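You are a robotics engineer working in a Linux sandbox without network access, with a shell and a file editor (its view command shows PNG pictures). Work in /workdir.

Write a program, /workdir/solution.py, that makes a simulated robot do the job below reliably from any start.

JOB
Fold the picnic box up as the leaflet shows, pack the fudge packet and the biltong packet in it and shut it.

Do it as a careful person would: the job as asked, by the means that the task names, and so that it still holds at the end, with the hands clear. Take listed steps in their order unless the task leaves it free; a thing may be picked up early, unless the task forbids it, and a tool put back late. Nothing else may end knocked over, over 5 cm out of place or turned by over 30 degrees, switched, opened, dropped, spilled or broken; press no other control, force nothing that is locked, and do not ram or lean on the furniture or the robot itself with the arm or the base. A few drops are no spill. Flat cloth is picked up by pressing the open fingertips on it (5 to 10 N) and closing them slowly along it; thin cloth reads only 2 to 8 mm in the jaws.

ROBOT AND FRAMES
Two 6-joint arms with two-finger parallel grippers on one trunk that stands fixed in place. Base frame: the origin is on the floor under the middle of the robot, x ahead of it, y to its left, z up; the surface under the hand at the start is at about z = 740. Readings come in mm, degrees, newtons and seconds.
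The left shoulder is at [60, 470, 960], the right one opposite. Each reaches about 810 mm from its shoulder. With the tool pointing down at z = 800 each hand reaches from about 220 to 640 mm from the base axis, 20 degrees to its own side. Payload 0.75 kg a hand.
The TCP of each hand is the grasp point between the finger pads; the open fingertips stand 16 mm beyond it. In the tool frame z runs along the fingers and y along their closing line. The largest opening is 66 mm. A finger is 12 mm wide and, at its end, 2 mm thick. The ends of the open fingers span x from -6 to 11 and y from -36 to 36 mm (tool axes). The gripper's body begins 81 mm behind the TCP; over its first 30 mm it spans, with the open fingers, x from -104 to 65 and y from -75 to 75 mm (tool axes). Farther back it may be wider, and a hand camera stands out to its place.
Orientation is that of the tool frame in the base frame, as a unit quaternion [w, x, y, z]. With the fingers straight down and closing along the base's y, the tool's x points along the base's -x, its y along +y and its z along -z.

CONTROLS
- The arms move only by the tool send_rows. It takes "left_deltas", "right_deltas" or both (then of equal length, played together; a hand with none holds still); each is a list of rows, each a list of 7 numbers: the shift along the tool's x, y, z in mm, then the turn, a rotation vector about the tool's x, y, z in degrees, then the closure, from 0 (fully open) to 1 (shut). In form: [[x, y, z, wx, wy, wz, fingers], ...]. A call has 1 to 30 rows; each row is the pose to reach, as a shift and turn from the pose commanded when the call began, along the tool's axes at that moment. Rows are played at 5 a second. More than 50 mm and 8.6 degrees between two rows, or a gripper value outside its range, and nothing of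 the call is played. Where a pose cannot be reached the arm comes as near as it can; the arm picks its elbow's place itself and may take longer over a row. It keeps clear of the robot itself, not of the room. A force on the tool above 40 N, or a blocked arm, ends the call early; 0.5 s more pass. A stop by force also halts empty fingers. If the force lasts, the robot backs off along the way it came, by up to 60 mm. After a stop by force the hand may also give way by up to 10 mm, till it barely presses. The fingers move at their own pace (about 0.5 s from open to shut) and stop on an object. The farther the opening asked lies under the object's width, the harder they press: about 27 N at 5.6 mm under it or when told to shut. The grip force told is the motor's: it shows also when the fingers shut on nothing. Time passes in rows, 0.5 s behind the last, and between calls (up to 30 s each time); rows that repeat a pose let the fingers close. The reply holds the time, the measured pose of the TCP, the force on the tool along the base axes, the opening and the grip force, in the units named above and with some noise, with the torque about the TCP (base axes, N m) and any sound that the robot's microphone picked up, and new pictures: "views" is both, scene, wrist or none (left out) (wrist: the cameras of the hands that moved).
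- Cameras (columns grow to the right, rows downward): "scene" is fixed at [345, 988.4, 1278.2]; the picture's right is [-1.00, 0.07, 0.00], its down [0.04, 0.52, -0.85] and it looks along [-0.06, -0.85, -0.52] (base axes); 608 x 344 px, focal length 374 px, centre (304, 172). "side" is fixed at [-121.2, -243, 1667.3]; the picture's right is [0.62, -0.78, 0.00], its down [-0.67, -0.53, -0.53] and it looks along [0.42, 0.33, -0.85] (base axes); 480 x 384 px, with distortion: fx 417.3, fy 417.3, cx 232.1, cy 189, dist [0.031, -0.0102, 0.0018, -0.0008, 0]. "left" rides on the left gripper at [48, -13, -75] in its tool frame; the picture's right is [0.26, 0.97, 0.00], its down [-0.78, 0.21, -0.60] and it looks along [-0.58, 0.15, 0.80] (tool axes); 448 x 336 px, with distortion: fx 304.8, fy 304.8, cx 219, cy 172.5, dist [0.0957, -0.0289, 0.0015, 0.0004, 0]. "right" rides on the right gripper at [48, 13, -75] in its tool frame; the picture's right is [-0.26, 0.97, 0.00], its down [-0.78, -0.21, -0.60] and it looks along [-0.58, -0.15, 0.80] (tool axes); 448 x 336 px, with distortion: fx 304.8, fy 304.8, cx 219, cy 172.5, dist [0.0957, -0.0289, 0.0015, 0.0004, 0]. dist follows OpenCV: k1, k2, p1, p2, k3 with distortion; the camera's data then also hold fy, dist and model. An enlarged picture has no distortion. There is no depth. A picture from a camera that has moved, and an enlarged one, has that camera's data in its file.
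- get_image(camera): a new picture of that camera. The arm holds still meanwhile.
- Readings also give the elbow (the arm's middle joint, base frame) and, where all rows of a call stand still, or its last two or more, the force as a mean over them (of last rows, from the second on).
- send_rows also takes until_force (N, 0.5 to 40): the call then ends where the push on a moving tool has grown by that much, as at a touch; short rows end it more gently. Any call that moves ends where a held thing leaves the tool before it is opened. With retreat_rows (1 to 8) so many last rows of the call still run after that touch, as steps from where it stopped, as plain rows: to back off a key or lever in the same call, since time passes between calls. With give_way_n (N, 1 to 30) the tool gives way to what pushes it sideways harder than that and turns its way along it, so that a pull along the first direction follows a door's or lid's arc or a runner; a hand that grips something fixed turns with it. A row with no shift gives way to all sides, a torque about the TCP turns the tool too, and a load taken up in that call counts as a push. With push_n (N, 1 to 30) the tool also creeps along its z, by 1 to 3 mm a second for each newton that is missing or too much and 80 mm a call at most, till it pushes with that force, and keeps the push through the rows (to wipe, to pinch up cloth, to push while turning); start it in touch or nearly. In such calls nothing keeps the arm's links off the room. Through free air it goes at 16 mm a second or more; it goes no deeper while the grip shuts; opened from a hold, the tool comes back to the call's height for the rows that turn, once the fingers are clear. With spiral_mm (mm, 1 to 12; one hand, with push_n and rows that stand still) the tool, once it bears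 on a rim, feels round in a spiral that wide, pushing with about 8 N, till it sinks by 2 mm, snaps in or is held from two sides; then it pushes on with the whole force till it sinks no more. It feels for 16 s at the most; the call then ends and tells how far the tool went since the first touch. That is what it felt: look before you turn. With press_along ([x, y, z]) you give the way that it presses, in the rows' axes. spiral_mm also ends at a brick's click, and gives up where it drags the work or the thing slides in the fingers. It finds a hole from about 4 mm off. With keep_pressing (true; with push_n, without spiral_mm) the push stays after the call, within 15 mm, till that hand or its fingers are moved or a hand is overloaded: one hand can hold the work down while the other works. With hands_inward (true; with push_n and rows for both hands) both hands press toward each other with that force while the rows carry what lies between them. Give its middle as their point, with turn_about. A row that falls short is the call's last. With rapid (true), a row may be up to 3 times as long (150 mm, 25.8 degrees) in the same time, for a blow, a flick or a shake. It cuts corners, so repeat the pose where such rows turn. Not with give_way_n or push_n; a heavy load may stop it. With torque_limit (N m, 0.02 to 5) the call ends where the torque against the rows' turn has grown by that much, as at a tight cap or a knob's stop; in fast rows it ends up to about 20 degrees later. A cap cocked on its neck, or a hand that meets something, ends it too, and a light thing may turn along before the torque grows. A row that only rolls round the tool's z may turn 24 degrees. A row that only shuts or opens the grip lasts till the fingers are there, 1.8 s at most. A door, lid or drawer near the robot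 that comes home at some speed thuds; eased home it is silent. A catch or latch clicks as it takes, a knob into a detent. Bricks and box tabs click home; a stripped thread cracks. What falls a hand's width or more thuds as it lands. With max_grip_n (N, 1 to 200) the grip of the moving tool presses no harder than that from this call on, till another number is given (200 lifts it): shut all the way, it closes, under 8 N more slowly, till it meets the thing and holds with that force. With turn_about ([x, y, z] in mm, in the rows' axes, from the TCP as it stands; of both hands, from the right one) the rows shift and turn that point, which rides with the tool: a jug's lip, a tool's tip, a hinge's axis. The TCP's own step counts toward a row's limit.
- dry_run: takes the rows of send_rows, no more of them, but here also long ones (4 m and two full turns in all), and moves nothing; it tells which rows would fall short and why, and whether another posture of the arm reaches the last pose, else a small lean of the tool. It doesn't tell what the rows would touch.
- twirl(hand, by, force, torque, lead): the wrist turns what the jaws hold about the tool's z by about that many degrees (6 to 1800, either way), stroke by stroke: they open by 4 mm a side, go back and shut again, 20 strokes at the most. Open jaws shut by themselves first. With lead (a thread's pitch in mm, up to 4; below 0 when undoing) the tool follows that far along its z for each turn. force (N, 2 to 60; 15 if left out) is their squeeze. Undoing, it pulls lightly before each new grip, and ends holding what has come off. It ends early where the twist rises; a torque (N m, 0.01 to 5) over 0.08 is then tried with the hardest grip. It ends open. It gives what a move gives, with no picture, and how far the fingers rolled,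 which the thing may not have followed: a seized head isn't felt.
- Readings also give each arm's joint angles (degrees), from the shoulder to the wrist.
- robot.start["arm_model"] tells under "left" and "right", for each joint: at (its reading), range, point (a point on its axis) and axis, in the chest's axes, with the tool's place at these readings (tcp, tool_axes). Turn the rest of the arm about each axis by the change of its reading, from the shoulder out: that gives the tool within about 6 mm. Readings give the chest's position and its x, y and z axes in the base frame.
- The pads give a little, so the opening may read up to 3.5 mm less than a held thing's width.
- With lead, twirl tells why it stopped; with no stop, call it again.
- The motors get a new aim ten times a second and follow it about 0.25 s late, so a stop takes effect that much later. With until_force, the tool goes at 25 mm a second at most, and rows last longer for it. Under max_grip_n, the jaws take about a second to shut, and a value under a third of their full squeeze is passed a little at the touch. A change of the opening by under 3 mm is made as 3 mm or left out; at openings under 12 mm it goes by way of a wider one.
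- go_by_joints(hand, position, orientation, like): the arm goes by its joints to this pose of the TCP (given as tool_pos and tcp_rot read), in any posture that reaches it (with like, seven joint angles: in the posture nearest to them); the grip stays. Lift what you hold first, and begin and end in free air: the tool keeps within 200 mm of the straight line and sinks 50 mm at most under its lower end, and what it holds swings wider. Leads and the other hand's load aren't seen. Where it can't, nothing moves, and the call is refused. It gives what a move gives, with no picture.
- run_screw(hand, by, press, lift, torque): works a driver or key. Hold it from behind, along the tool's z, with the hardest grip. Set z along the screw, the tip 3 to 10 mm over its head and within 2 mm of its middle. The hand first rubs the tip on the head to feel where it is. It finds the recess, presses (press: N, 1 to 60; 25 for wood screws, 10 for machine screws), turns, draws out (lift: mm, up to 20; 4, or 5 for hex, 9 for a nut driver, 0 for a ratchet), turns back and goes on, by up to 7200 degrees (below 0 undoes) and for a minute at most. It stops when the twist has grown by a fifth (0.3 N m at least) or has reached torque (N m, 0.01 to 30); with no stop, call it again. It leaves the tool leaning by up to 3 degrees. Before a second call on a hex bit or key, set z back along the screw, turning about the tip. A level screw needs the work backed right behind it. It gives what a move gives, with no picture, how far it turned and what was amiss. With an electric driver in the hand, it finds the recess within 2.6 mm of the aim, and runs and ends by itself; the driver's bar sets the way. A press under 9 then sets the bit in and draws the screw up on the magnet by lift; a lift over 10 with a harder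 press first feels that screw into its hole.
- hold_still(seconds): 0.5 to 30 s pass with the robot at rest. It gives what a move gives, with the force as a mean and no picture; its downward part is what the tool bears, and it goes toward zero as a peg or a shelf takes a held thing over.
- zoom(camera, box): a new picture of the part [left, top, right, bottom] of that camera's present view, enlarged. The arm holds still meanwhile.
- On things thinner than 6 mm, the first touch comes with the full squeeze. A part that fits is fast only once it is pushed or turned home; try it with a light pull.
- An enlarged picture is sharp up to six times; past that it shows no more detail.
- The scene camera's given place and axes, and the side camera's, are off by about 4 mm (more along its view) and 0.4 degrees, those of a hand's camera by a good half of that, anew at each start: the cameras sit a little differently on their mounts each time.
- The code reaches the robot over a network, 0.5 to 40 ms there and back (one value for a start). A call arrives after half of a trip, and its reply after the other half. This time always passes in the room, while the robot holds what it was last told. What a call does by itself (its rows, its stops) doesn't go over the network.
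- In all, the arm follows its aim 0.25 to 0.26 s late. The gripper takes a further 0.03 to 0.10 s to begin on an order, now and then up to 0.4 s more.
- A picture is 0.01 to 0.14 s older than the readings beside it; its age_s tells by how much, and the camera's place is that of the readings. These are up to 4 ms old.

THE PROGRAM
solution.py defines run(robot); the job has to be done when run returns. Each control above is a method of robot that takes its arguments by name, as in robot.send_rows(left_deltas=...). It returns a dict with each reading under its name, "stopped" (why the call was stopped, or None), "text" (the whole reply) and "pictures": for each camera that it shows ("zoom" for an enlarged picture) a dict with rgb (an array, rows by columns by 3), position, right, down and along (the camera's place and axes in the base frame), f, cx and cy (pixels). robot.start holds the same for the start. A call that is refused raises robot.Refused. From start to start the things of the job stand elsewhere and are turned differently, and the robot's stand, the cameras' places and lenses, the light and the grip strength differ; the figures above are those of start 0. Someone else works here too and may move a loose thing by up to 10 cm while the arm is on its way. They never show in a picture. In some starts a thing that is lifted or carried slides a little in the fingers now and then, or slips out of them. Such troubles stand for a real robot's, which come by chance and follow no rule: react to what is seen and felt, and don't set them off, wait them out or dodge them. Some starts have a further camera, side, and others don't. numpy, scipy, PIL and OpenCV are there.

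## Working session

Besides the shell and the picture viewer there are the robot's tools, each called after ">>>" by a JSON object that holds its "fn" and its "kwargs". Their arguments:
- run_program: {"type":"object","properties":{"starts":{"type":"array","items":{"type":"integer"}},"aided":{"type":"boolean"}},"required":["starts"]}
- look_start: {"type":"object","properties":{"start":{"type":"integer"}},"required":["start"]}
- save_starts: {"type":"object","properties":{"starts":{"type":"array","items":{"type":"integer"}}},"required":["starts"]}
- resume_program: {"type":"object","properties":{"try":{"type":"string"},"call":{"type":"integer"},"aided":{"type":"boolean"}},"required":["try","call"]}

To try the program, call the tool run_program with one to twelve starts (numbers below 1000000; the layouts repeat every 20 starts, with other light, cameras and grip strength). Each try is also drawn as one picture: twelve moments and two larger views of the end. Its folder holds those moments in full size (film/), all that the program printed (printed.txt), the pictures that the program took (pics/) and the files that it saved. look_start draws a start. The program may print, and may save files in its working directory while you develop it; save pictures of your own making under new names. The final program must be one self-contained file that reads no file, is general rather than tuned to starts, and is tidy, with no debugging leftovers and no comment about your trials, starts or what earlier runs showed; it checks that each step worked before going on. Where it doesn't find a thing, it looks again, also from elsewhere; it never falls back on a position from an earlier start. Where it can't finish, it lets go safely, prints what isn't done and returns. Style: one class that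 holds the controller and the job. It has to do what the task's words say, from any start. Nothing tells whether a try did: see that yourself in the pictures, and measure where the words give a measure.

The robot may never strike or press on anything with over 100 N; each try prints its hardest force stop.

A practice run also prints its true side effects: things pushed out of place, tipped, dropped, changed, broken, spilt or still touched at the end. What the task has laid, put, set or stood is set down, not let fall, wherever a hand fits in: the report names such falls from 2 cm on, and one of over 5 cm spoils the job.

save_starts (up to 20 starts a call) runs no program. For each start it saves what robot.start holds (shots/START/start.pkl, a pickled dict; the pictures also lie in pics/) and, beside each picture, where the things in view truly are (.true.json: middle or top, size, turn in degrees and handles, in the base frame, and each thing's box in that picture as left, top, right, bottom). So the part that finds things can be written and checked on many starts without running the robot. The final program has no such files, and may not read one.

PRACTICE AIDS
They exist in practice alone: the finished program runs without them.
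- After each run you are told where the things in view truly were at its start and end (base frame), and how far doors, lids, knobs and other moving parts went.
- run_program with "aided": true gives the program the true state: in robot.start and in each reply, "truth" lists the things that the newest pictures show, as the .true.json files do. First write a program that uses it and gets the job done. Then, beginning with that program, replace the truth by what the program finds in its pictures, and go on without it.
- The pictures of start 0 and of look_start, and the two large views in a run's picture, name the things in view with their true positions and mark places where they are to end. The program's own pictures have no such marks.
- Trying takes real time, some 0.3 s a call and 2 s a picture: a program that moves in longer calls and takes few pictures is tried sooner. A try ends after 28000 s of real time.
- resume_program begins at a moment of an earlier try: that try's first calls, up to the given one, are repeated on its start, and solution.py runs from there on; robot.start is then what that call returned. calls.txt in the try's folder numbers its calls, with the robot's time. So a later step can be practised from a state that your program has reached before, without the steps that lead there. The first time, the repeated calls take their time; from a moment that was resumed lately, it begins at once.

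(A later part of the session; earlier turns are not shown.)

```bash
cd /workdir; ls; ls src dev; wc -l src/* dev/*.py
```

```text
__pycache__
dev
pics
runs
shots
solution.py
src
start0
dev:
_st.py
an.py
arm.py
ba.py
blank.png
blank_raw.png
cal.py
e1.py
e10.py
e11.py
e12.py
e13.py
e14.py
e15.py
e16.py
e17.py
e18.py
e19.py
e2.py
e20.py
e21.py
e22.py
e23.py
e24.py
e25.py
e26.py
e27.py
e28.py
e29.py
e3.py
e30.py
e31.py
e32.py
e33.py
e34.py
e4.py
e40.py
e41.py
e5.py
e6.py
e7.py
e8.py
e9.py
geo.py
kin.py
lay.py
lib.py
loc
m.png
m2.png
mk
mont.py
prim.py
rs
scene0.png
scene12.png
scene18.png
scene6.png
show
sim.py
st1.py
st2.py
st3.py
st4.py
st5.py
states.py
stiff.py
strk.py
summ.py
sw.sh
t.py
tab.py
tail.py
tv.py
vis.py

src:
p1.py
p2.py
p4.py
   136 src/p1.py
    92 src/p2.py
   242 src/p4.py
     1 dev/_st.py
    10 dev/an.py
    99 dev/arm.py
    38 dev/ba.py
    32 dev/cal.py
    23 dev/e1.py
    15 dev/e10.py
    10 dev/e11.py
    25 dev/e12.py
    37 dev/e13.py
    17 dev/e14.py
    45 dev/e15.py
     4 dev/e16.py
    22 dev/e17.py
     4 dev/e18.py
     7 dev/e19.py
    28 dev/e2.py
     8 dev/e20.py
     4 dev/e21.py
    11 dev/e22.py
     2 dev/e23.py
     5 dev/e24.py
    15 dev/e25.py
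     4 dev/e26.py
     4 dev/e27.py
     4 dev/e28.py
     4 dev/e29.py
    20 dev/e3.py
     4 dev/e30.py
     4 dev/e31.py
     6 dev/e32.py
    13 dev/e33.py
     3 dev/e34.py
    25 dev/e4.py
    26 dev/e40.py
    37 dev/e41.py
    20 dev/e5.py
    18 dev/e6.py
    17 dev/e7.py
    12 dev/e8.py
    10 dev/e9.py
    42 dev/geo.py
    36 dev/kin.py
    20 dev/lay.py
    93 dev/lib.py
    16 dev/mont.py
    23 dev/prim.py
   176 dev/sim.py
   152 dev/st1.py
    30 dev/st2.py
    29 dev/st3.py
    48 dev/st4.py
    65 dev/st5.py
    16 dev/states.py
    11 dev/stiff.py
    12 dev/strk.py
    17 dev/summ.py
    18 dev/t.py
     8 dev/tab.py
     7 dev/tail.py
    25 dev/tv.py
    91 dev/vis.py
  2098 total
```

```bash
cd /workdir; cat src/p1.py src/p2.py
```

```text
"""Fold the picnic box as its leaflet shows, pack the two packets in it and shut it.

Lengths are in mm, angles in degrees, forces in N. The box frame has its origin on the table under
the middle of the floor panel, u across the box (away from the robot), v toward the lid and z up.
"""
import math
import re
from types import SimpleNamespace

import cv2
import numpy as np
from scipy.optimize import least_squares
from scipy.spatial.distance import cdist
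from scipy.spatial.transform import Rotation


def vec(*values):
    return np.array(values, float)


def sin(angle):
    return math.sin(math.radians(angle))


def cos(angle):
    return math.cos(math.radians(angle))


def atan2(y, x):
    return math.degrees(math.atan2(y, x))


def norm(v):
    return float(np.linalg.norm(v))


def rot(turn):
    """The matrix of a rotation vector."""
    return cv2.Rodrigues(np.radians(np.asarray(turn, float)))[0]


def unrot(matrix):
    """The rotation vector of a matrix."""
    axis = vec(matrix[2, 1] - matrix[1, 2], matrix[0, 2] - matrix[2, 0], matrix[1, 0] - matrix[0, 1]) / 2
    return axis * atan2(norm(axis), (np.trace(matrix) - 1) / 2) / max(norm(axis), 1e-12)


def rx(angle):
    return rot((angle, 0, 0))


def ry(angle):
    return rot((0, angle, 0))


def rz(angle):
    return rot((0, 0, angle))


def mirrored(outline, across=1, along=1):
    return [(u * across, v * along) for u, v in outline]


def cuboid(low, high, count=2):
    """Points along the edges of a cuboid."""
    grid = np.stack(np.meshgrid(*[np.linspace(0, 1, count)] * 3), -1).reshape(-1, 3)
    return vec(*low) + grid[(grid % 1 == 0).sum(1) >= 2] * (vec(*high) - vec(*low))


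TABLE = 740.0
NONE, UP = vec(0, 0, 0), vec(0, 0, 1)
DOWN = np.diag([-1.0, 1.0, -1.0])

# The arms: six joints, soft and with friction.
JOINT_RANGE = vec((-175, 175), (-104, 70), (2, 178), (-175, 175), (-105, 126), (-175, 175))
UPPER_ARM, FOREARM, HAND = vec(60, 0, 300), 300.0, 200.0
STIFFNESS = np.radians(vec(60, 265, 227, 60, 45, 10.4))  # N m per degree
FRICTION = vec(0.3, 0.68, 0.3, 0.1, 0.2, 0.3)  # degrees by which a joint trails its command
SAG = vec(0, 0.43, 0.1, 0, 0.22, 0)
WIDEST = 66.0
HAND_SHAPE = np.vstack([
    cuboid((-22, -75, -111), (27, 75, -81), 9),
    cuboid((-104, -24, -152), (-25, 24, -104), 5),
    cuboid((39, -23, -97), (62, 23, -68), 3),
    cuboid((-32, -35, -230), (32, 35, -120), 5),
    *[np.linspace((tip, 35 * side, 16), (root, 61 * side, -75), 8)
      for side in (1, -1) for tip, root in ((-2.5, -20), (7.5, 25))]])
SHELF_FRONT, SHELF_BOTTOM, SHELF_TOP = 158.0, 790.0, 833.0
KEEP_OUT = 19.0  # the robot's own margin round its shelf and between its hands
LEAFLET_LEAN, LEAFLET_HEIGHT = 0.364, 270.0
# Spread of what is calibrated: joint zeros, shoulder place, camera place, camera turn.
CALIBRATION_MEAN = vec(0, 0, 0, 0, 0, 0, 6, 0, 2.5, 0, 0, 0, 0, 0, 0)
CALIBRATION_SPREAD = vec(1, 1, 1, 3, 3, 3, 4, 4, 4, 2.5, 2.5, 2.5, 0.25, 0.25, 0.25)

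# The blank. Each panel: its parent, a point on its crease, the crease's axis and its outline.
CARD = 2.8
SIDE = [(86.5, -88.3), (139.7, -88.3), (139.7, 88.3), (86.5, 88.3)]
EAR = [(89.5, 88.2), (137.7, 88.2), (137.7, 128), (127.7, 147.5), (89.5, 147.5)]
WING = [(82.2, 151), (90, 152.5), (99.5, 158.5), (109, 169), (118, 183), (126.7, 200), (126.7, 293), (82.2, 310.5)]
INNER = [(30, -202.5), (32.5, -205.3), (63.5, -205.3), (66, -202.5), (81.5, -202.5), (83.7, -151.3)]
PANELS = {
    "floor": (None, None, None, [(-86.5, -91.5), (86.5, -91.5), (86.5, 91.7), (-86.5, 91.7)]),
    "far side": ("floor", (86.5, 0), (0, -1), SIDE),
    "near side": ("floor", (-86.5, 0), (0, 1), mirrored(SIDE, -1)),
    "far back ear": ("far side", (0, 88.2), (1, 0), EAR),
    "near back ear": ("near side", (0, 88.2), (1, 0), mirrored(EAR, -1)),
    "far front ear": ("far side", (0, -88.2), (-1, 0), mirrored(EAR, 1, -1)),
    "near front ear": ("near side", (0, -88.2), (-1, 0), mirrored(EAR, -1, -1)),
    "front wall": ("floor", (0, -91.5), (-1, 0), [(-88, -144.5), (88, -144.5), (88, -91.5), (-88, -91.5)]),
    "wall top": ("front wall", (0, -144.5), (-1, 0), [(-84, -151.3), (84, -151.3), (84, -144.5), (-84, -144.5)]),
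    "inner wall": ("wall top", (0, -151.3), (-1, 0), INNER + mirrored(INNER, -1)[::-1]),
    "back wall": ("floor", (0, 91.7), (1, 0), [(-86.5, 91.7), (86.5, 91.7), (86.5, 144.7), (-86.5, 144.7)]),
    "lid": ("back wall", (0, 144.7), (1, 0), [(-82.2, 144.7), (82.2, 144.7), (82.2, 318.1), (-82.2, 318.1)]),
    "far wing": ("lid", (82.2, 0), (0, -1), WING),
    "near wing": ("lid", (-82.2, 0), (0, 1), mirrored(WING, -1)),
    "flap": ("lid", (0, 318.1), (1, 0), [(-77.5, 318.1), (77.5, 318.1), (65.7, 361.5), (-65.7, 361.5)]),
}
FAR_NEAR = {1: "far", -1: "near"}
PACKETS = {"biltong": vec(120, 50, 22), "fudge": vec(110, 45, 22)}


class PicnicBoxJob:
    """The controller of both arms, the reading of the hand cameras and the job itself."""

    def __init__(self, robot):
        self.robot = robot
        self.reading = robot.start
        self.left, self.right = self.arms = [self.new_arm("left", 1), self.new_arm("right", -1)]
        self.box = None  # x, y and yaw of the box frame
        self.folds = {name: 0.0 for name in PANELS if name != "floor"}
        self.rims = {name: self.rim_points(panel[3]) for name, panel in PANELS.items()}
        self.packets = {}
        self.surveys = []
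        self.leaflet_x, self.edge_x = 478.0, 0.0
        self.clicked = False

    # ---- Kinematics ----

    def new_arm(self, name, side):
        picture = self.robot.start["pictures"][name]
        arm = SimpleNamespace(name=name, side=side, shoulder=vec(60, 470 * side, 960), fix=CALIBRATION_MEAN.copy(),
                              gap=WIDEST, trim=-SAG, green=None)
        point, rotation = self.read_pose(arm)
        left, _, right = np.linalg.svd(np.stack([picture["right"], picture["down"], picture["along"]], 1))
        arm.mount = rotation.T @ (picture["position"] - point), rotation.T @ left @ right
        self.resync(arm)
        return arm

    def read_pose(self, arm):
        w, x, y, z = self.reading[arm.name + "_tcp_rot"]
        return vec(*self.reading[arm.name + "_tool_pos"]), Rotation.from_quat([x, y, z, w]).as_matrix()

    def read_joints(self, arm):
        return self.inverse(arm, *self.read_pose(arm))

    @staticmethod
    def links(arm, q):
        """The tool's pose for these joint angles, with each joint's axis and a point on it."""
        base = rz(q[0])
        elbow = arm.shoulder + base @ ry(q[1]) @ UPPER_ARM
        fore = base @ ry(q[1] + q[2])
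        wrist = elbow + fore[:, 2] * FOREARM
        twist = fore @ rz(q[3])
        tool = twist @ ry(q[4]) @ rz(q[5])
        axes = [UP, base[:, 1], base[:, 1], fore[:, 2], twist[:, 1], tool[:, 2]]
        return wrist + tool[:, 2] * HAND, tool, axes, [arm.shoulder, arm.shoulder, elbow, wrist, wrist, wrist]

    @staticmethod
    def inverse(arm, point, rotation):
        x, y, z = point - rotation[:, 2] * HAND - arm.shoulder
        upper, offset = norm(UPPER_ARM), atan2(UPPER_ARM[0], UPPER_ARM[2])
        bend = (x * x + y * y + z * z - upper ** 2 - FOREARM ** 2) / (2 * upper * FOREARM)
        if abs(bend) > 1:
            raise RuntimeError(f"the {arm.name} arm does not reach that far")
        bend = math.degrees(math.acos(bend))
        rise = atan2(math.hypot(x, y), z) - atan2(FOREARM * sin(bend), upper + FOREARM * cos(bend))
        wrist = (rz(atan2(y, x)) @ ry(rise + bend)).T @ rotation
        return vec(atan2(y, x), rise - offset, bend + offset, atan2(wrist[1, 2], wrist[0, 2]),
                   atan2(math.hypot(wrist[0, 2], wrist[1, 2]), wrist[2, 2]), atan2(wrist[2, 1], -wrist[2, 0]))

    def true_pose(self, arm, q, fix=None):
        """Where the tool truly is when the motors read these angles."""
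        fix = arm.fix if fix is None else fix
        point, rotation = self.links(arm, q + fix[:6])[:2]
        return point + fix[6:9], rotation

    def joints_for(self, arm, point, rotation):
        q = self.inverse(arm, point - arm.fix[6:9], rotation) - arm.fix[:6]
        if (q < JOINT_RANGE[:, 0] + 2).any() or (q > JOINT_RANGE[:, 1] - 2).any():
            raise RuntimeError(f"a joint of the {arm.name} arm would be at its end")
        return q

    @staticmethod
    def tip(finger=0, gap=0.0):
        """The tip of a finger (+1 or -1 along the tool's y) or, with 0, the point between both tips."""
        return vec(2.5, finger * gap / 2, 16)

    def tip_pose(self, arm, finger=0, q=None):
        """The place of a fingertip and the tool's rotation: as aimed at, or at the given joint angles."""
        point, rotation = self.true_pose(arm, arm.q if q is None else q)
        return point + rotation @ self.tip(finger, arm.gap), rotation

    def tip_error(self, arm, finger=0):
        return self.tip_pose(arm, finger, self.read_joints(arm))[0] - self.tip_pose(arm, finger)[0]

    def hand_points(self, arm, q, true=True):
        point, rotation = self.true_pose(arm, q) if true else self.links(arm, q)[:2]
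        return point + HAND_SHAPE @ rotation.T

    def room(self, arm, q):
        """How many mm this posture has to spare toward the robot's shelf and the leaflets."""
        def from_shelf(points):
            ahead, beyond = points[:, 0] - SHELF_FRONT, np.maximum(points[:, 2] - SHELF_TOP, SHELF_BOTTOM - points[:, 2])
            return np.where((ahead > 0) & (beyond > 0), np.hypot(ahead, beyond), np.maximum(ahead, beyond)).min()

        points = self.hand_points(arm, q)
        height = points[:, 2] - TABLE
        leaflet = np.maximum(self.leaflet_x + LEAFLET_LEAN * height - points[:, 0], height - LEAFLET_HEIGHT).min()
        return min(from_shelf(self.hand_points(arm, q, False)) - KEEP_OUT, from_shelf(points) - 6, leaflet - 6)

    def room_at(self, arm, point, rotation, finger=0, gap=0.0):
        """The same for a pose of a fingertip, with the arm's reach counted in."""
        try:
            q = self.joints_for(arm, point - rotation @ self.tip(finger, gap), rotation)
        except RuntimeError:
            return -100.0
        return min(self.room(arm, q), q[2] - 30, 67 - q[1], q[4] - 12)
```

```bash
cd /workdir; cat src/p4.py; cat dev/tv.py
```

```text
    # ---- The model of the box ----

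    @staticmethod
    def rim_points(outline):
        """Points along a panel's outline: u, v, the rim's direction and its outward normal."""
        outline = np.array(outline, float)
        outward = np.sign(cv2.contourArea(outline.astype(np.float32), True))
        rows = []
        for start, end in zip(outline, np.roll(outline, -1, 0)):
            length = norm(end - start)
            way = (end - start) / length
            rows += [(*(start + way * s), *way, way[1] * outward, -way[0] * outward) for s in np.arange(3, length - 2.9, 5)]
        return np.array(rows)

    @staticmethod
    def panel_frames(box, folds):
        """For each panel the rotation and shift that take its flat u, v into the base frame."""
        frames = {"floor": (rz(box[2]), vec(box[0], box[1], TABLE + CARD / 2))}
        for name, (parent, crease, axis, _) in list(PANELS.items())[1:]:
            rotation, shift = frames[parent]
            turned = rotation @ rot(vec(*axis, 0) * folds[name])
            frames[name] = turned, shift + (rotation - turned) @ vec(*crease, 0)
        return frames

    def panels(self, box, folds):
        return [np.array(PANELS[name][3]) @ rotation[:, :2].T + shift
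                for name, (rotation, shift) in self.panel_frames(box, folds).items()]

    @staticmethod
    def packet_corners(name, pose, floor=TABLE):
        size = PACKETS[name]
        return [cuboid(size * (-0.5, -0.5, 0), size * (0.5, 0.5, 1)) @ rz(pose[2]).T + (pose[0], pose[1], floor)]

    def at(self, u, v, z, box=None):
        """A point of the box frame in the base frame."""
        x, y, yaw = self.box if box is None else box
        return vec(x, y, TABLE) + rz(yaw) @ vec(u, v, z)

    def way(self, u, v, z=0):
        return rz(self.box[2]) @ vec(u, v, z)

    # ---- Pictures ----

    def camera_pose(self, arm, q, fix=None):
        fix = arm.fix if fix is None else fix
        point, rotation = self.true_pose(arm, q, fix)
        return point + rotation @ (arm.mount[0] + fix[9:12]), rotation @ arm.mount[1] @ rot(fix[12:15])

    def view_of(self, arm, picture):
        """Sort a hand camera's pixels by their colour, which is taken relative to that of the table."""
        rgb = cv2.GaussianBlur(picture["rgb"].astype(np.float32), (0, 0), 0.8) + 4
        warm, blue, light = np.log(rgb[..., 0] / rgb[..., 1]), np.log(rgb[..., 2] / rgb[..., 1]), rgb.max(2)
        greenish = (warm < -0.09) & (blue < warm + 0.14) & (blue > -0.55) & (light > 70) & (light < 245)
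        if greenish.mean() > 0.04 or arm.green is None:
            arm.green = np.median(warm[greenish]), np.median(blue[greenish])
        warm, blue, lit = warm - arm.green[0], blue - arm.green[1], light > 48
        colours = {
            "table": lit & (warm < 0.09) & (blue < 0.13) & (blue > -0.2),
            "card": lit & ((warm > 0.24) | (light > 250) & (warm > 0.12)) & (warm < 0.66) & (blue < -0.03) & (blue > -0.9 * warm - 0.04),
            "white": (light > 150) & (warm > 0.07) & (warm < 0.34) & (blue > 0.06),
            "ground": lit & (warm > 0.6) & (blue < -0.45) & (blue < -0.6 * warm),
            "fudge": (light > 80) & (warm > 0.08) & (blue < -0.3) & (blue < 0.1 - 2.2 * warm),
            "biltong": lit & (warm > 0.62) & (blue > -0.22 * warm),
        }
        q = self.read_joints(arm)
        view = SimpleNamespace(arm=arm, q=q, lens=picture, colours={name: mask.astype(np.float32) for name, mask in colours.items()},
                               tint=(rgb[..., 0] - rgb[..., 1]) / (rgb.sum(2) + 40))
        view.eye, view.axes = self.camera_pose(arm, q)
        return view

    @staticmethod
    def sample(view, image, places):
        """What an image of this view shows at places (x, y) of the table; 0 outside the picture."""
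        rays = (np.concatenate([places, np.full_like(places[..., :1], TABLE)], -1) - view.eye) @ view.axes
        x, y = (rays[..., i] / np.maximum(rays[..., 2], 1e-3) for i in (0, 1))
        lens = view.lens
        k1, k2, p1, p2, k3 = lens.get("dist", (0, 0, 0, 0, 0))
        r2 = np.minimum(x * x + y * y, 1.5)
        scale = 1 + r2 * (k1 + r2 * (k2 + r2 * k3))
        column = lens["cx"] - 0.5 + lens["f"] * (x * scale + 2 * p1 * x * y + p2 * (r2 + 2 * x * x))
        row = lens["cy"] - 0.5 + lens.get("fy", lens["f"]) * (y * scale + p1 * (r2 + 2 * y * y) + 2 * p2 * x * y)
        return cv2.remap(image, *(np.clip(a, -9, 9999).astype(np.float32) for a in (column, row)), cv2.INTER_LINEAR)

    @staticmethod
    def shadow(eye, points):
        """The places of the table that these points hide from an eye."""
        return eye[:2] + (points[:, :2] - eye[:2]) * ((eye[2] - TABLE) / np.maximum(eye[2] - points[:, 2], 20))[:, None]

    @staticmethod
    def grid(corner, shape, cell):
        return np.stack(np.meshgrid(np.arange(shape[1]), np.arange(shape[0])), -1) * float(cell) + corner

    @staticmethod
    def paint(outlines, corner, shape, cell):
        mask = np.zeros(shape, np.uint8)
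        for outline in outlines:
            cv2.fillConvexPoly(mask, cv2.convexHull(np.round((outline - corner) / cell * 16).astype(np.int32)), 1, shift=4)
        return mask

    @staticmethod
    def evidence(view, thing):
        """For each pixel: +1 where it speaks for this thing, below 0 where it speaks against it."""
        colours = view.colours
        if thing == "card":
            return colours["card"] - colours["table"] - 0.5 * (colours["ground"] + colours["white"])
        return cv2.morphologyEx(colours[thing], cv2.MORPH_CLOSE, np.ones((5, 5))) * 2 - np.minimum(
            1, colours["table"] + colours["card"] + colours["ground"] + cv2.morphologyEx(colours[thing], cv2.MORPH_CLOSE, np.ones((5, 5))))

    def match(self, views, thing, solids, guess, reach, turns, cell):
        """The pose (x, y, yaw) near a guess at which a shape covers most of its colour, and that area."""
        steps = int(reach / cell)
        shapes = [[[self.shadow(view.eye, solid) for solid in solids(guess + (0, 0, turn))] for turn in turns] for view in views]
        extent = np.vstack([outline for by_view in shapes for shape in by_view for outline in shape])
        corner = extent.min(0) - cell
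        size = tuple(((extent.max(0) - corner) / cell + 2).astype(int)[::-1])
        places = self.grid(corner - steps * cell, np.add(size, 2 * steps), cell)
        scores = 0
        for view, by_view in zip(views, shapes):
            seen = self.sample(view, self.evidence(view, thing), places)
            scores = scores + np.array([cv2.matchTemplate(seen, self.paint(shape, corner, size, cell).astype(np.float32), cv2.TM_CCORR)
                                        for shape in by_view]) * cell ** 2
        offsets = np.arange(-steps, steps + 1) * cell
        scores -= np.hypot(offsets, offsets[:, None]) + np.abs(turns)[:, None, None] * 0.5
        weights = np.exp((scores - scores.max()) / (12 * cell)) * (scores > scores.max() - 36 * cell)
        turn, row, column = np.unravel_index(scores.argmax(), scores.shape)
        near = np.ix_(*(np.arange(max(i - 3, 0), min(i + 4, n)) for i, n in zip((turn, row, column), scores.shape)))
        weights = weights[near] / weights[near].sum()
        return guess + [(weights * a).sum() for a in (offsets[near[2]], offsets[near[1]], np.asarray(turns)[near[0]])], scores.max()

    def edges(self, view, box, folds, reach):
        """Where the picture shows card against table near the outline that the model throws on the table."""
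        frames = self.panel_frames(box, folds)
        corner = box[:2] - 600
        covered = self.paint([self.shadow(view.eye, panel) for panel in self.panels(box, folds)], corner, (1200, 1200), 1)
        found = []
        for name, (rotation, shift) in frames.items():
            rim = self.rims[name]
            eye = rotation.T @ (view.eye - shift)
            rim_hidden = ((eye[:2] - rim[:, :2]) * rim[:, 4:6]).sum(1) < 0
            local = np.c_[rim[:, :2], rim_hidden * np.sign(eye[2]) * CARD / 2]
            points = local @ rotation.T + shift
            places = self.shadow(view.eye, points)
            along, out = (self.shadow(view.eye, points + rim[:, i:i + 2] @ rotation[:, :2].T) - places for i in (2, 4))
            normals = along[:, ::-1] * (1, -1) / np.linalg.norm(along, axis=1)[:, None]
            normals *= np.sign((normals * out).sum(1))[:, None]
            free = [covered[tuple(np.clip(places + normals * d - corner + 0.5, 0, 1199).astype(int).T[::-1])] == 0 for d in (3, 7)]
            keep = free[0] & free[1]
            found.append(np.c_[np.full(keep.sum(), len(found)), local[keep], places[keep], normals[keep]])
        found = np.vstack(found)
        places, normals = found[:, 4:6], found[:, 6:8]
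        rays = np.c_[places, np.full(len(places), TABLE)] - view.eye
        distance = np.linalg.norm(rays, axis=1)
        pixel = distance / view.lens["f"] / np.sqrt(1 - ((rays[:, :2] * normals).sum(1) / distance) ** 2)
        offsets = np.arange(-reach - 5, reach + 5.1, 0.5)
        lines = places[:, None] + (offsets * pixel[:, None])[..., None] * normals[:, None]
        tint, card, table = (self.sample(view, image, lines) for image in (view.tint, view.colours["card"], view.colours["table"]))
        step = (tint[:, 7:-13] - tint[:, 13:-7]) * (np.maximum(card[:, :-20], card[:, 4:-16]) > 0.5) * (np.maximum(table[:, 20:], table[:, 16:-4]) > 0.5)
        best = (step * np.exp(-(offsets[10:-10] / reach / 1.5) ** 2)).argmax(1)
        rows = np.arange(len(best))
        good = step[rows, best] > 0.02
        hits = lines[rows, best + 10]
        return SimpleNamespace(panel=found[good, 0].astype(int), local=found[good, 1:4], normals=normals[good], pixel=pixel[good],
                               rays=(np.c_[hits, np.full(len(hits), TABLE)] - view.eye)[good] @ view.axes)

    def fit(self, view, box, spread, loose=(), reaches=(12, 6, 4, 3)):
        """Fit the camera's pose, the box's pose and the loose folds to the edges in a view.

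        spread holds how unsure each of these 9 + len(loose) numbers is.
        """
        def state(x):
            folds = {name: angle + dict(zip(loose, x[9:])).get(name, 0) for name, angle in self.folds.items()}
            return SimpleNamespace(**{**vars(view), "eye": view.eye + x[:3], "axes": rot(x[3:6]) @ view.axes}), box + x[6:9], folds

        def misses(x):
            moved, pose, folds = state(x)
            rotations, shifts = (np.array(a)[seen.panel] for a in zip(*self.panel_frames(pose, folds).values()))
            model = self.shadow(moved.eye, np.einsum("nij,nj->ni", rotations, seen.local) + shifts)
            return ((model - self.shadow(moved.eye, moved.eye + seen.rays @ moved.axes.T)) * seen.normals).sum(1) / seen.pixel

        x, prior = np.zeros(len(spread)), np.diag(1 / np.square(spread))
        for reach in reaches:
            seen = self.edges(*state(x), reach)
            if len(seen.pixel) < 15:
                return None
            miss = misses(x)
            slopes = np.stack([(misses(x + step) - miss) / 0.01 for step in np.eye(len(x)) * 0.01], 1)
            change = np.zeros(len(x))
            for width in np.maximum(0.7, reach / vec(3, 4, 6, 8, 10, 12)):
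                left = miss + slopes @ change
                weights = 0.3 / width ** 2 / (1 + (left / width / 2) ** 2) ** 2
                information = slopes.T @ (slopes * weights[:, None])
                change -= np.linalg.solve(information + prior, slopes.T @ (weights * left) + prior @ (x + change))
            x += change
        moved, pose, folds = state(x)
        return SimpleNamespace(view=moved, box=pose, folds=folds, information=information, agreeing=int((np.abs(left) < 1.5).sum()),
                               unsure=np.sqrt(np.diag(np.linalg.inv(information + prior))), wrong=self.mismatch(moved, pose, folds))

    def mismatch(self, view, box, folds, slack=2):
        """The area in which a view shows table for the model's card, or card on the table beside it."""
        corner, shape = box[:2] - (330, 330), (250, 220)
        places = self.grid(corner, shape, 3)
        model = self.paint([self.shadow(view.eye, panel) for panel in self.panels(box, folds)], corner, shape, 3)
        kernel = np.ones((2 * slack + 1,) * 2, np.uint8)
        beside = (cv2.dilate(model, np.ones((21, 21))) - cv2.dilate(model, kernel)) * (places[..., 0] < self.leaflet_x)
        wrong = (self.sample(view, view.colours["table"], places) > 0.9) * cv2.erode(model, kernel)
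        wrong += (self.sample(view, view.colours["card"], places) > 0.9) * beside
        return 9.0 * cv2.erode(wrong.astype(np.uint8), np.ones((2, 2))).sum()

    # ---- Calibration on the flat blank ----

    def sight_blank(self, view, box):
        """Where a camera truly is relative to the flat blank, and how well each direction of that is known."""
        rough, area = self.match([view], "card", lambda pose: self.panels(pose, self.folds), box, 70, np.arange(-9, 10, 3), 4)
        fit = area > 3000 and self.fit(view, rough, vec(15, 15, 15, 4, 4, 4, 0.01, 0.01, 0.01), reaches=(24, 16, 10, 6, 4, 3))
        if not fit or fit.agreeing < 30 or fit.wrong > 1500:
            return None
        information = fit.information[:6, :6] + np.eye(6) * 1e-6
        spread = np.linalg.inv(information) + np.diag(vec(0.3, 0.3, 0.3, 0.06, 0.06, 0.06) ** 2)
        return SimpleNamespace(view=view, eye=fit.view.eye, axes=fit.view.axes, box=fit.box, weight=np.linalg.cholesky(np.linalg.inv(spread)).T)

    def adjust(self):
        """Find both arms' errors, and the blank's pose in each survey, that explain all sightings best."""
        def misses(x):
            rows = [(x[:30] - np.tile(CALIBRATION_MEAN, 2)) / np.tile(CALIBRATION_SPREAD, 2)]
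            for survey, box in zip(self.surveys, x[30:].reshape(-1, 3)):
                for sight in survey.sights:
                    arm = sight.view.arm
                    eye, axes = self.camera_pose(arm, sight.view.q, x[:15] if arm is self.left else x[15:30])
                    back = rz(sight.box[2] - box[2])
                    eye = self.at(0, 0, 0, sight.box) + back @ (eye - self.at(0, 0, 0, box))
                    rows.append(sight.weight @ np.r_[eye - sight.eye, unrot(back @ axes @ sight.axes.T)])
            return np.concatenate(rows)

        start = np.concatenate([arm.fix for arm in self.arms] + [survey.box for survey in self.surveys])
        x = least_squares(misses, start, method="lm", max_nfev=8 * len(start)).x
        self.left.fix, self.right.fix = x[:15], x[15:30]
        for survey, box in zip(self.surveys, x[30:].reshape(-1, 3)):
            survey.box = self.box = box
            for view in survey.views:
                view.eye, view.axes = self.camera_pose(view.arm, view.q)
        return np.linalg.norm(misses(x)[30:].reshape(-1, 6), axis=1)

import pickle,glob,sys,time
src=''.join(open(f'/workdir/src/p{i}.py').read() for i in (1,2,4))+'''
    def resync(self,arm): pass
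'''
exec(src); np.set_printoptions(precision=1,suppress=True,linewidth=200)
def load(d):
    L=pickle.load(open(d+'/log.pkl','rb')); J=PicnicBoxJob(SimpleNamespace(start=L[0])); V=[]
    for r in L[1:]:
        J.reading=r
        for a in J.arms:
            if a.name in r.get('pictures',{}): V.append(J.view_of(a,r['pictures'][a.name]))
    T={t['name']:t for r in L for t in r.get('truth',[])}
    return J,V,T
def calib(J,V):
    J.leaflet_x=700
    box,area=J.match(V[:6:2],'card',lambda p:J.panels(p,J.folds),vec(340,140,0),200,np.arange(-48,49,4),6)
    S=SimpleNamespace(box=box,views=V,sights=[]); J.surveys=[S]; J.leaflet_x=478; ok=''
    for v in V:
        s=J.sight_blank(v,S.box); ok+='.x'[s is None]
        if s: S.sights.append(s)
    return box,ok,J.adjust()
if __name__=='__main__':
  for d in sorted(glob.glob('/workdir/runs/050_*')):
    J,V,T=load(d); t=time.time(); box,ok,res=calib(J,V); b=T['picnic box']; tr=vec(*b['centre'][:2],b['yaw'])
    print(d[-7:],ok,'rough',box-tr,'final',J.box-tr,'res',res,f'{time.time()-t:.1f}s')
```

```bash
cd /workdir; cat dev/arm.py dev/prim.py
```

```text
FRIC=A(.3,.68,.3,.1,.2,.3)
KJ=A(60,265,227,60,45,10.4)*math.pi/180
CALS={18:{'left':[-0.92,0.3,0.54,2.97,0.72,2.5,7.82,-1.54,3.34],'right':[0.32,0.16,-0.12,-1.4,1.39,-0.76,3.86,3.73,-0.08]},
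      12:{'left':[-0.97,-0.09,0.81,2.76,-0.12,-2.97,5.78,-2.93,2.96],'right':[-0.55,0.59,-0.46,0.96,2.76,-5.55,7.22,0.15,3.06]}}
def TIP(y=0): return A(2.5,y,16)
Z3=np.zeros(3)
class Hand:
    def __init__(s,c,h,cal):
        s.c,s.h=c,h; s.dq,s.sh=A(*cal[:6]),A(*cal[6:9]); s.dir=np.zeros(6); s.trim=A(0,-.2,.1,0,-.1,0)
        s.q=s.qm(); s.g=c.g[h]; s.load=np.zeros(6); s.F=np.zeros(3)
    def qm(s): return ik(s.h,*s.c.meas(s.h))
    def fk(s,q): p,R=fk(s.h,q+s.dq); return p+s.sh,R
    def ik(s,p,R):
        q=ik(s.h,p-s.sh,R)
        if q is None: raise ValueError(f'{s.h} unreachable {p}')
        q=q-s.dq
        if (q<LIM[:,0]+1).any() or (q>LIM[:,1]-1).any(): raise ValueError(f'{s.h} joint limit {q} at {p}')
        return q
    def pose(s): return s.fk(s.qm())
    def goal(s): return s.fk(s.q)
    def at(s,pt): p,R=s.pose(); return p+R@pt
    def bend(s,q,F,pt):
        if not F.any(): return np.zeros(6)
        p,R,J,_,_=fk(s.h,q+s.dq,True)
        return J.T@np.r_[F,np.cross(R@pt,F)]/1000/KJ
    def line(s,wps,pt=Z3,mm=25,deg=6,dF=5):
        p0,R0=s.goal(); p0=p0+R0@pt; g=s.g; F0=s.F; out=[]
        for w in wps:
            p,R,g1,F=(list(w)+[None]*3)[:4]
            p=p0 if p is None else p; R=R0 if R is None else R; g=g if g1 is None else g1; F=F0 if F is None else A(*F)
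            d=lg(R0.T@R); n=max(1,math.ceil(np.linalg.norm(p-p0)/mm),math.ceil(np.linalg.norm(d)/deg),math.ceil(np.linalg.norm(F-F0)/dF))
            for i in range(1,n+1):
                Ri=R0@rv(d*i/n); q=s.ik(p0+(p-p0)*i/n-Ri@pt,Ri); Fi=F0+(F-F0)*i/n
                out.append((q,g,Fi,s.bend(q,Fi,pt)))
            p0,R0,F0=p,R,F
        return out
    def joint(s,p,R,g=None,pt=Z3):
        q0,q1=s.q,s.ik(p-R@pt,R); n=1; g=s.g if g is None else g
        while True:
            P=[fk(s.h,q0+(q1-q0)*i/n) for i in range(n+1)]
            if all(np.linalg.norm(a[0]-b[0])<=33 and np.linalg.norm(lg(a[1].T@b[1]))<=6.2 for a,b in zip(P,P[1:])): break
            n+=1
        return [(q0+(q1-q0)*i/n,g,Z3,np.zeros(6)) for i in range(1,n+1)]
    def stay(s,g=None): return [(s.q,s.g if g is None else g,s.F,s.load)]
    def rows(s,path):
        out=[]
        for q,g,F,load in path:
            s.dir=np.clip(s.dir+(q+load-s.q-s.load)/0.12,-1,1); s.q,s.g,s.F,s.load=q,g,F,load
            out.append((*fk(s.h,q+load+s.dir*FRIC+s.trim),g))
        return out
class Two:
    def __init__(s,c,cal):
        s.c=c; s.L=Hand(c,'left',cal['left']); s.R=Hand(c,'right',cal['right']); c.two=s
        if c.RS:
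            for a in (s.L,s.R):
                q,g,d,t,F,l=c.RS['two'][a.h]; a.q,a.g,a.dir,a.trim,a.F,a.load=A(*q),g,A(*d),A(*t),A(*F),A(*l)
    def run(s,L=None,R=None,hold=0,**kw):
        r=s.c.play({a.h:a.rows(p+[p[-1]]*hold) for a,p in ((s.L,L),(s.R,R)) if p},**kw)
        for k in r:
            if 'reach' in k or 'short' in k or 'clear' in k: raise RuntimeError(f'{k} {r[k]}')
        if r['stopped']: raise RuntimeError(r['stopped'])
        return r
    def go(s,a,path,**kw): return s.run(**{a.h[0].upper():path},**kw)
    def settle(s,*hands,n=3,tol=1.2,rot=.5):
        for k in range(n):
            paths={}
            for a in hands:
                e=a.q-a.qm(); d=a.goal()[0]-a.pose()[0]
                if np.linalg.norm(d)>tol or np.linalg.norm(lg(a.goal()[1].T@a.pose()[1]))>rot:
                    step=np.where(np.abs(e)>0.08,e*.8,0)
                    a.dir=np.where(step!=0,np.sign(step),a.dir); a.trim=np.clip(a.trim+step,-2,2)
                    paths[a.h[0].upper()]=a.stay()
            if not paths: break
            s.run(**paths)
    def state(s): return {a.h:(a.q.tolist(),a.g,a.dir.tolist(),a.trim.tolist(),a.F.tolist(),a.load.tolist()) for a in (s.L,s.R)}
class Scene:
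    def __init__(s,c,T):
        s.c,s.T=c,T; s.upd()
    def upd(s):
        t=s.c.truth; s.B=A(*t['picnic box']['centre']); s.B[2]=740; yaw=t['picnic box']['yaw']
        ps=[(A(*t[n]['pivot']),v) for n,v in (('front wall',-91.5),('back wall',91.7)) if n in t and t[n]['t']==t['picnic box']['t']]
        if len(ps)==2:
            d=ps[1][0]-ps[0][0]; yaw=(yaw+np.degrees(np.arctan2(-d[0],d[1])))/2
        s.Q=Rz(yaw)
    def W(s,u,v,z): return s.B+s.Q@A(u,v,z)
    def inv(s,p): return s.Q.T@(p-s.B)
    def look(s,tag,cam='scene',at=(0,0,50),w=450):
        c=s.c; c.zoom_at(cam,s.W(*at),w); b=c.truth['picnic box']
        print(f"[{len(c.log)-1+c.call0}] {tag} t={c.r['time']}",' '.join(''.join(w[0] for w in k.split())+f':{v:.0f}' for k,v in c.angles().items() if abs(v)>0.5),b['centre'],b['yaw'],b['tilt'])
    def tip(s,a,pt,tag=''):
        p,R=a.goal(); print(f"   {tag} {a.h} tip {s.inv(a.at(pt))} goal {s.inv(p+R@pt)} F {s.c.force(a.h)} gap {s.c.r[a.h+'_finger_gap']}")
    def tips(s,a,tag=''):
        g=s.c.r[a.h+'_finger_gap']
        print(f"   {tag} {a.h} +y {s.inv(a.at(TIP(g/2)))} -y {s.inv(a.at(TIP(-g/2)))} F {s.Q.T@s.c.force(a.h)} T {s.Q.T@A(*s.c.r[a.h+'_ft_torque'])*100} gap {g} gf {s.c.r[a.h+'_grasp_force']} dq {a.q-a.qm()}")
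def tipzoom(c,h,pt,w=36):
    if globals().get('LOCAL'): a=getattr(c.two,h[0].upper()); c.zoom_at('scene',a.at(pt),w*3); return
    cam=c.cams[h]; Rm=np.array([[.26,.97,0],[-.78,.21,-.6],[-.58,.15,.8]] if h=='left' else [[-.26,.97,0],[-.78,-.21,-.6],[-.58,-.15,.8]])
    d=Rm@(pt-A(48,-13 if h=='left' else 13,-75)); u,v=219+304.8*d[0]/d[2],172.5+304.8*d[1]/d[2]; r=w/2*304.8/d[2]
    c.zoom(h,[u-r,v-r*.75,u+r,v+r*.75])
def upright(n,sign=1):
    # tool pointing down, +y finger (sign 1) on the side n
    z=A(0,0,-1); y=n*sign; return np.c_[np.cross(y,z),y,z]
def lean(n,a): return rv(np.cross(n,A(0,0,1))*a)   # turns n upward by a
def pinch(T,a,hp,n,Ln,sign,top,rest=0,grip=8,lk=None,N=22,steps=None):
    c=T.c; e=6.5; gap=min(66,Ln*math.cos(math.radians(rest))+e+9); foot=hp-n*e; foot[2]=742.8; R0=upright(n,sign); r0=-math.degrees(math.asin(2.8/gap))
    tip=lambda g:TIP(-sign*g/2)
    T.go(a,a.joint(foot+A(0,0,45),lean(n,r0)@R0,1-gap/66,tip(gap)))
    T.go(a,a.line([(foot+A(0,0,6),)],tip(gap),10)); T.settle(a)
    T.go(a,a.line([(foot,),(None,None,None,(0,0,-N))],tip(gap),3))
    h=Ln*math.sin(math.radians(rest)); g=e+Ln*math.cos(math.radians(rest))
    P=a.line([(foot,None,1)],tip(g)); T.go(a,P*7,max_grip_n=grip); lk and lk('shut')
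    for goal in steps or [top]:
        P=[]
        while rest<goal-1e-6:
            rest=min(goal,rest+3); b=math.radians(rest); x,z=e+Ln*math.cos(b),Ln*math.sin(b)-2.8; g=math.sqrt(x*x+z*z-h*h)
            Rn=lean(n,math.degrees(math.atan2(z,x)-math.atan2(h,g)))@R0; q=a.ik(foot-Rn@tip(g),Rn); P.append((q,1,a.F,a.bend(q,a.F,tip(g))))
        T.go(a,P); lk and lk(goal)
    g=c.r[a.h+'_finger_gap']; g1=min(66,g+5)
    T.go(a,a.line([(foot,None,1-g1/66)],tip(g1))*2,max_grip_n=200); T.go(a,a.line([(foot,None,None,Z3),(foot+A(0,0,8),)],tip(g1),dF=9))
    T.go(a,a.line([(foot+A(0,0,45),lean(n,8)@R0)],tip(g1),15,5))
def arcp(hp,n,a,r,H=0,V=0):
    b=math.radians(a); return (hp+n*(r*math.cos(b)+1.4*math.sin(b))+A(0,0,r*math.sin(b)-1.4*math.cos(b)),None,None,-H*n+A(0,0,V))
```

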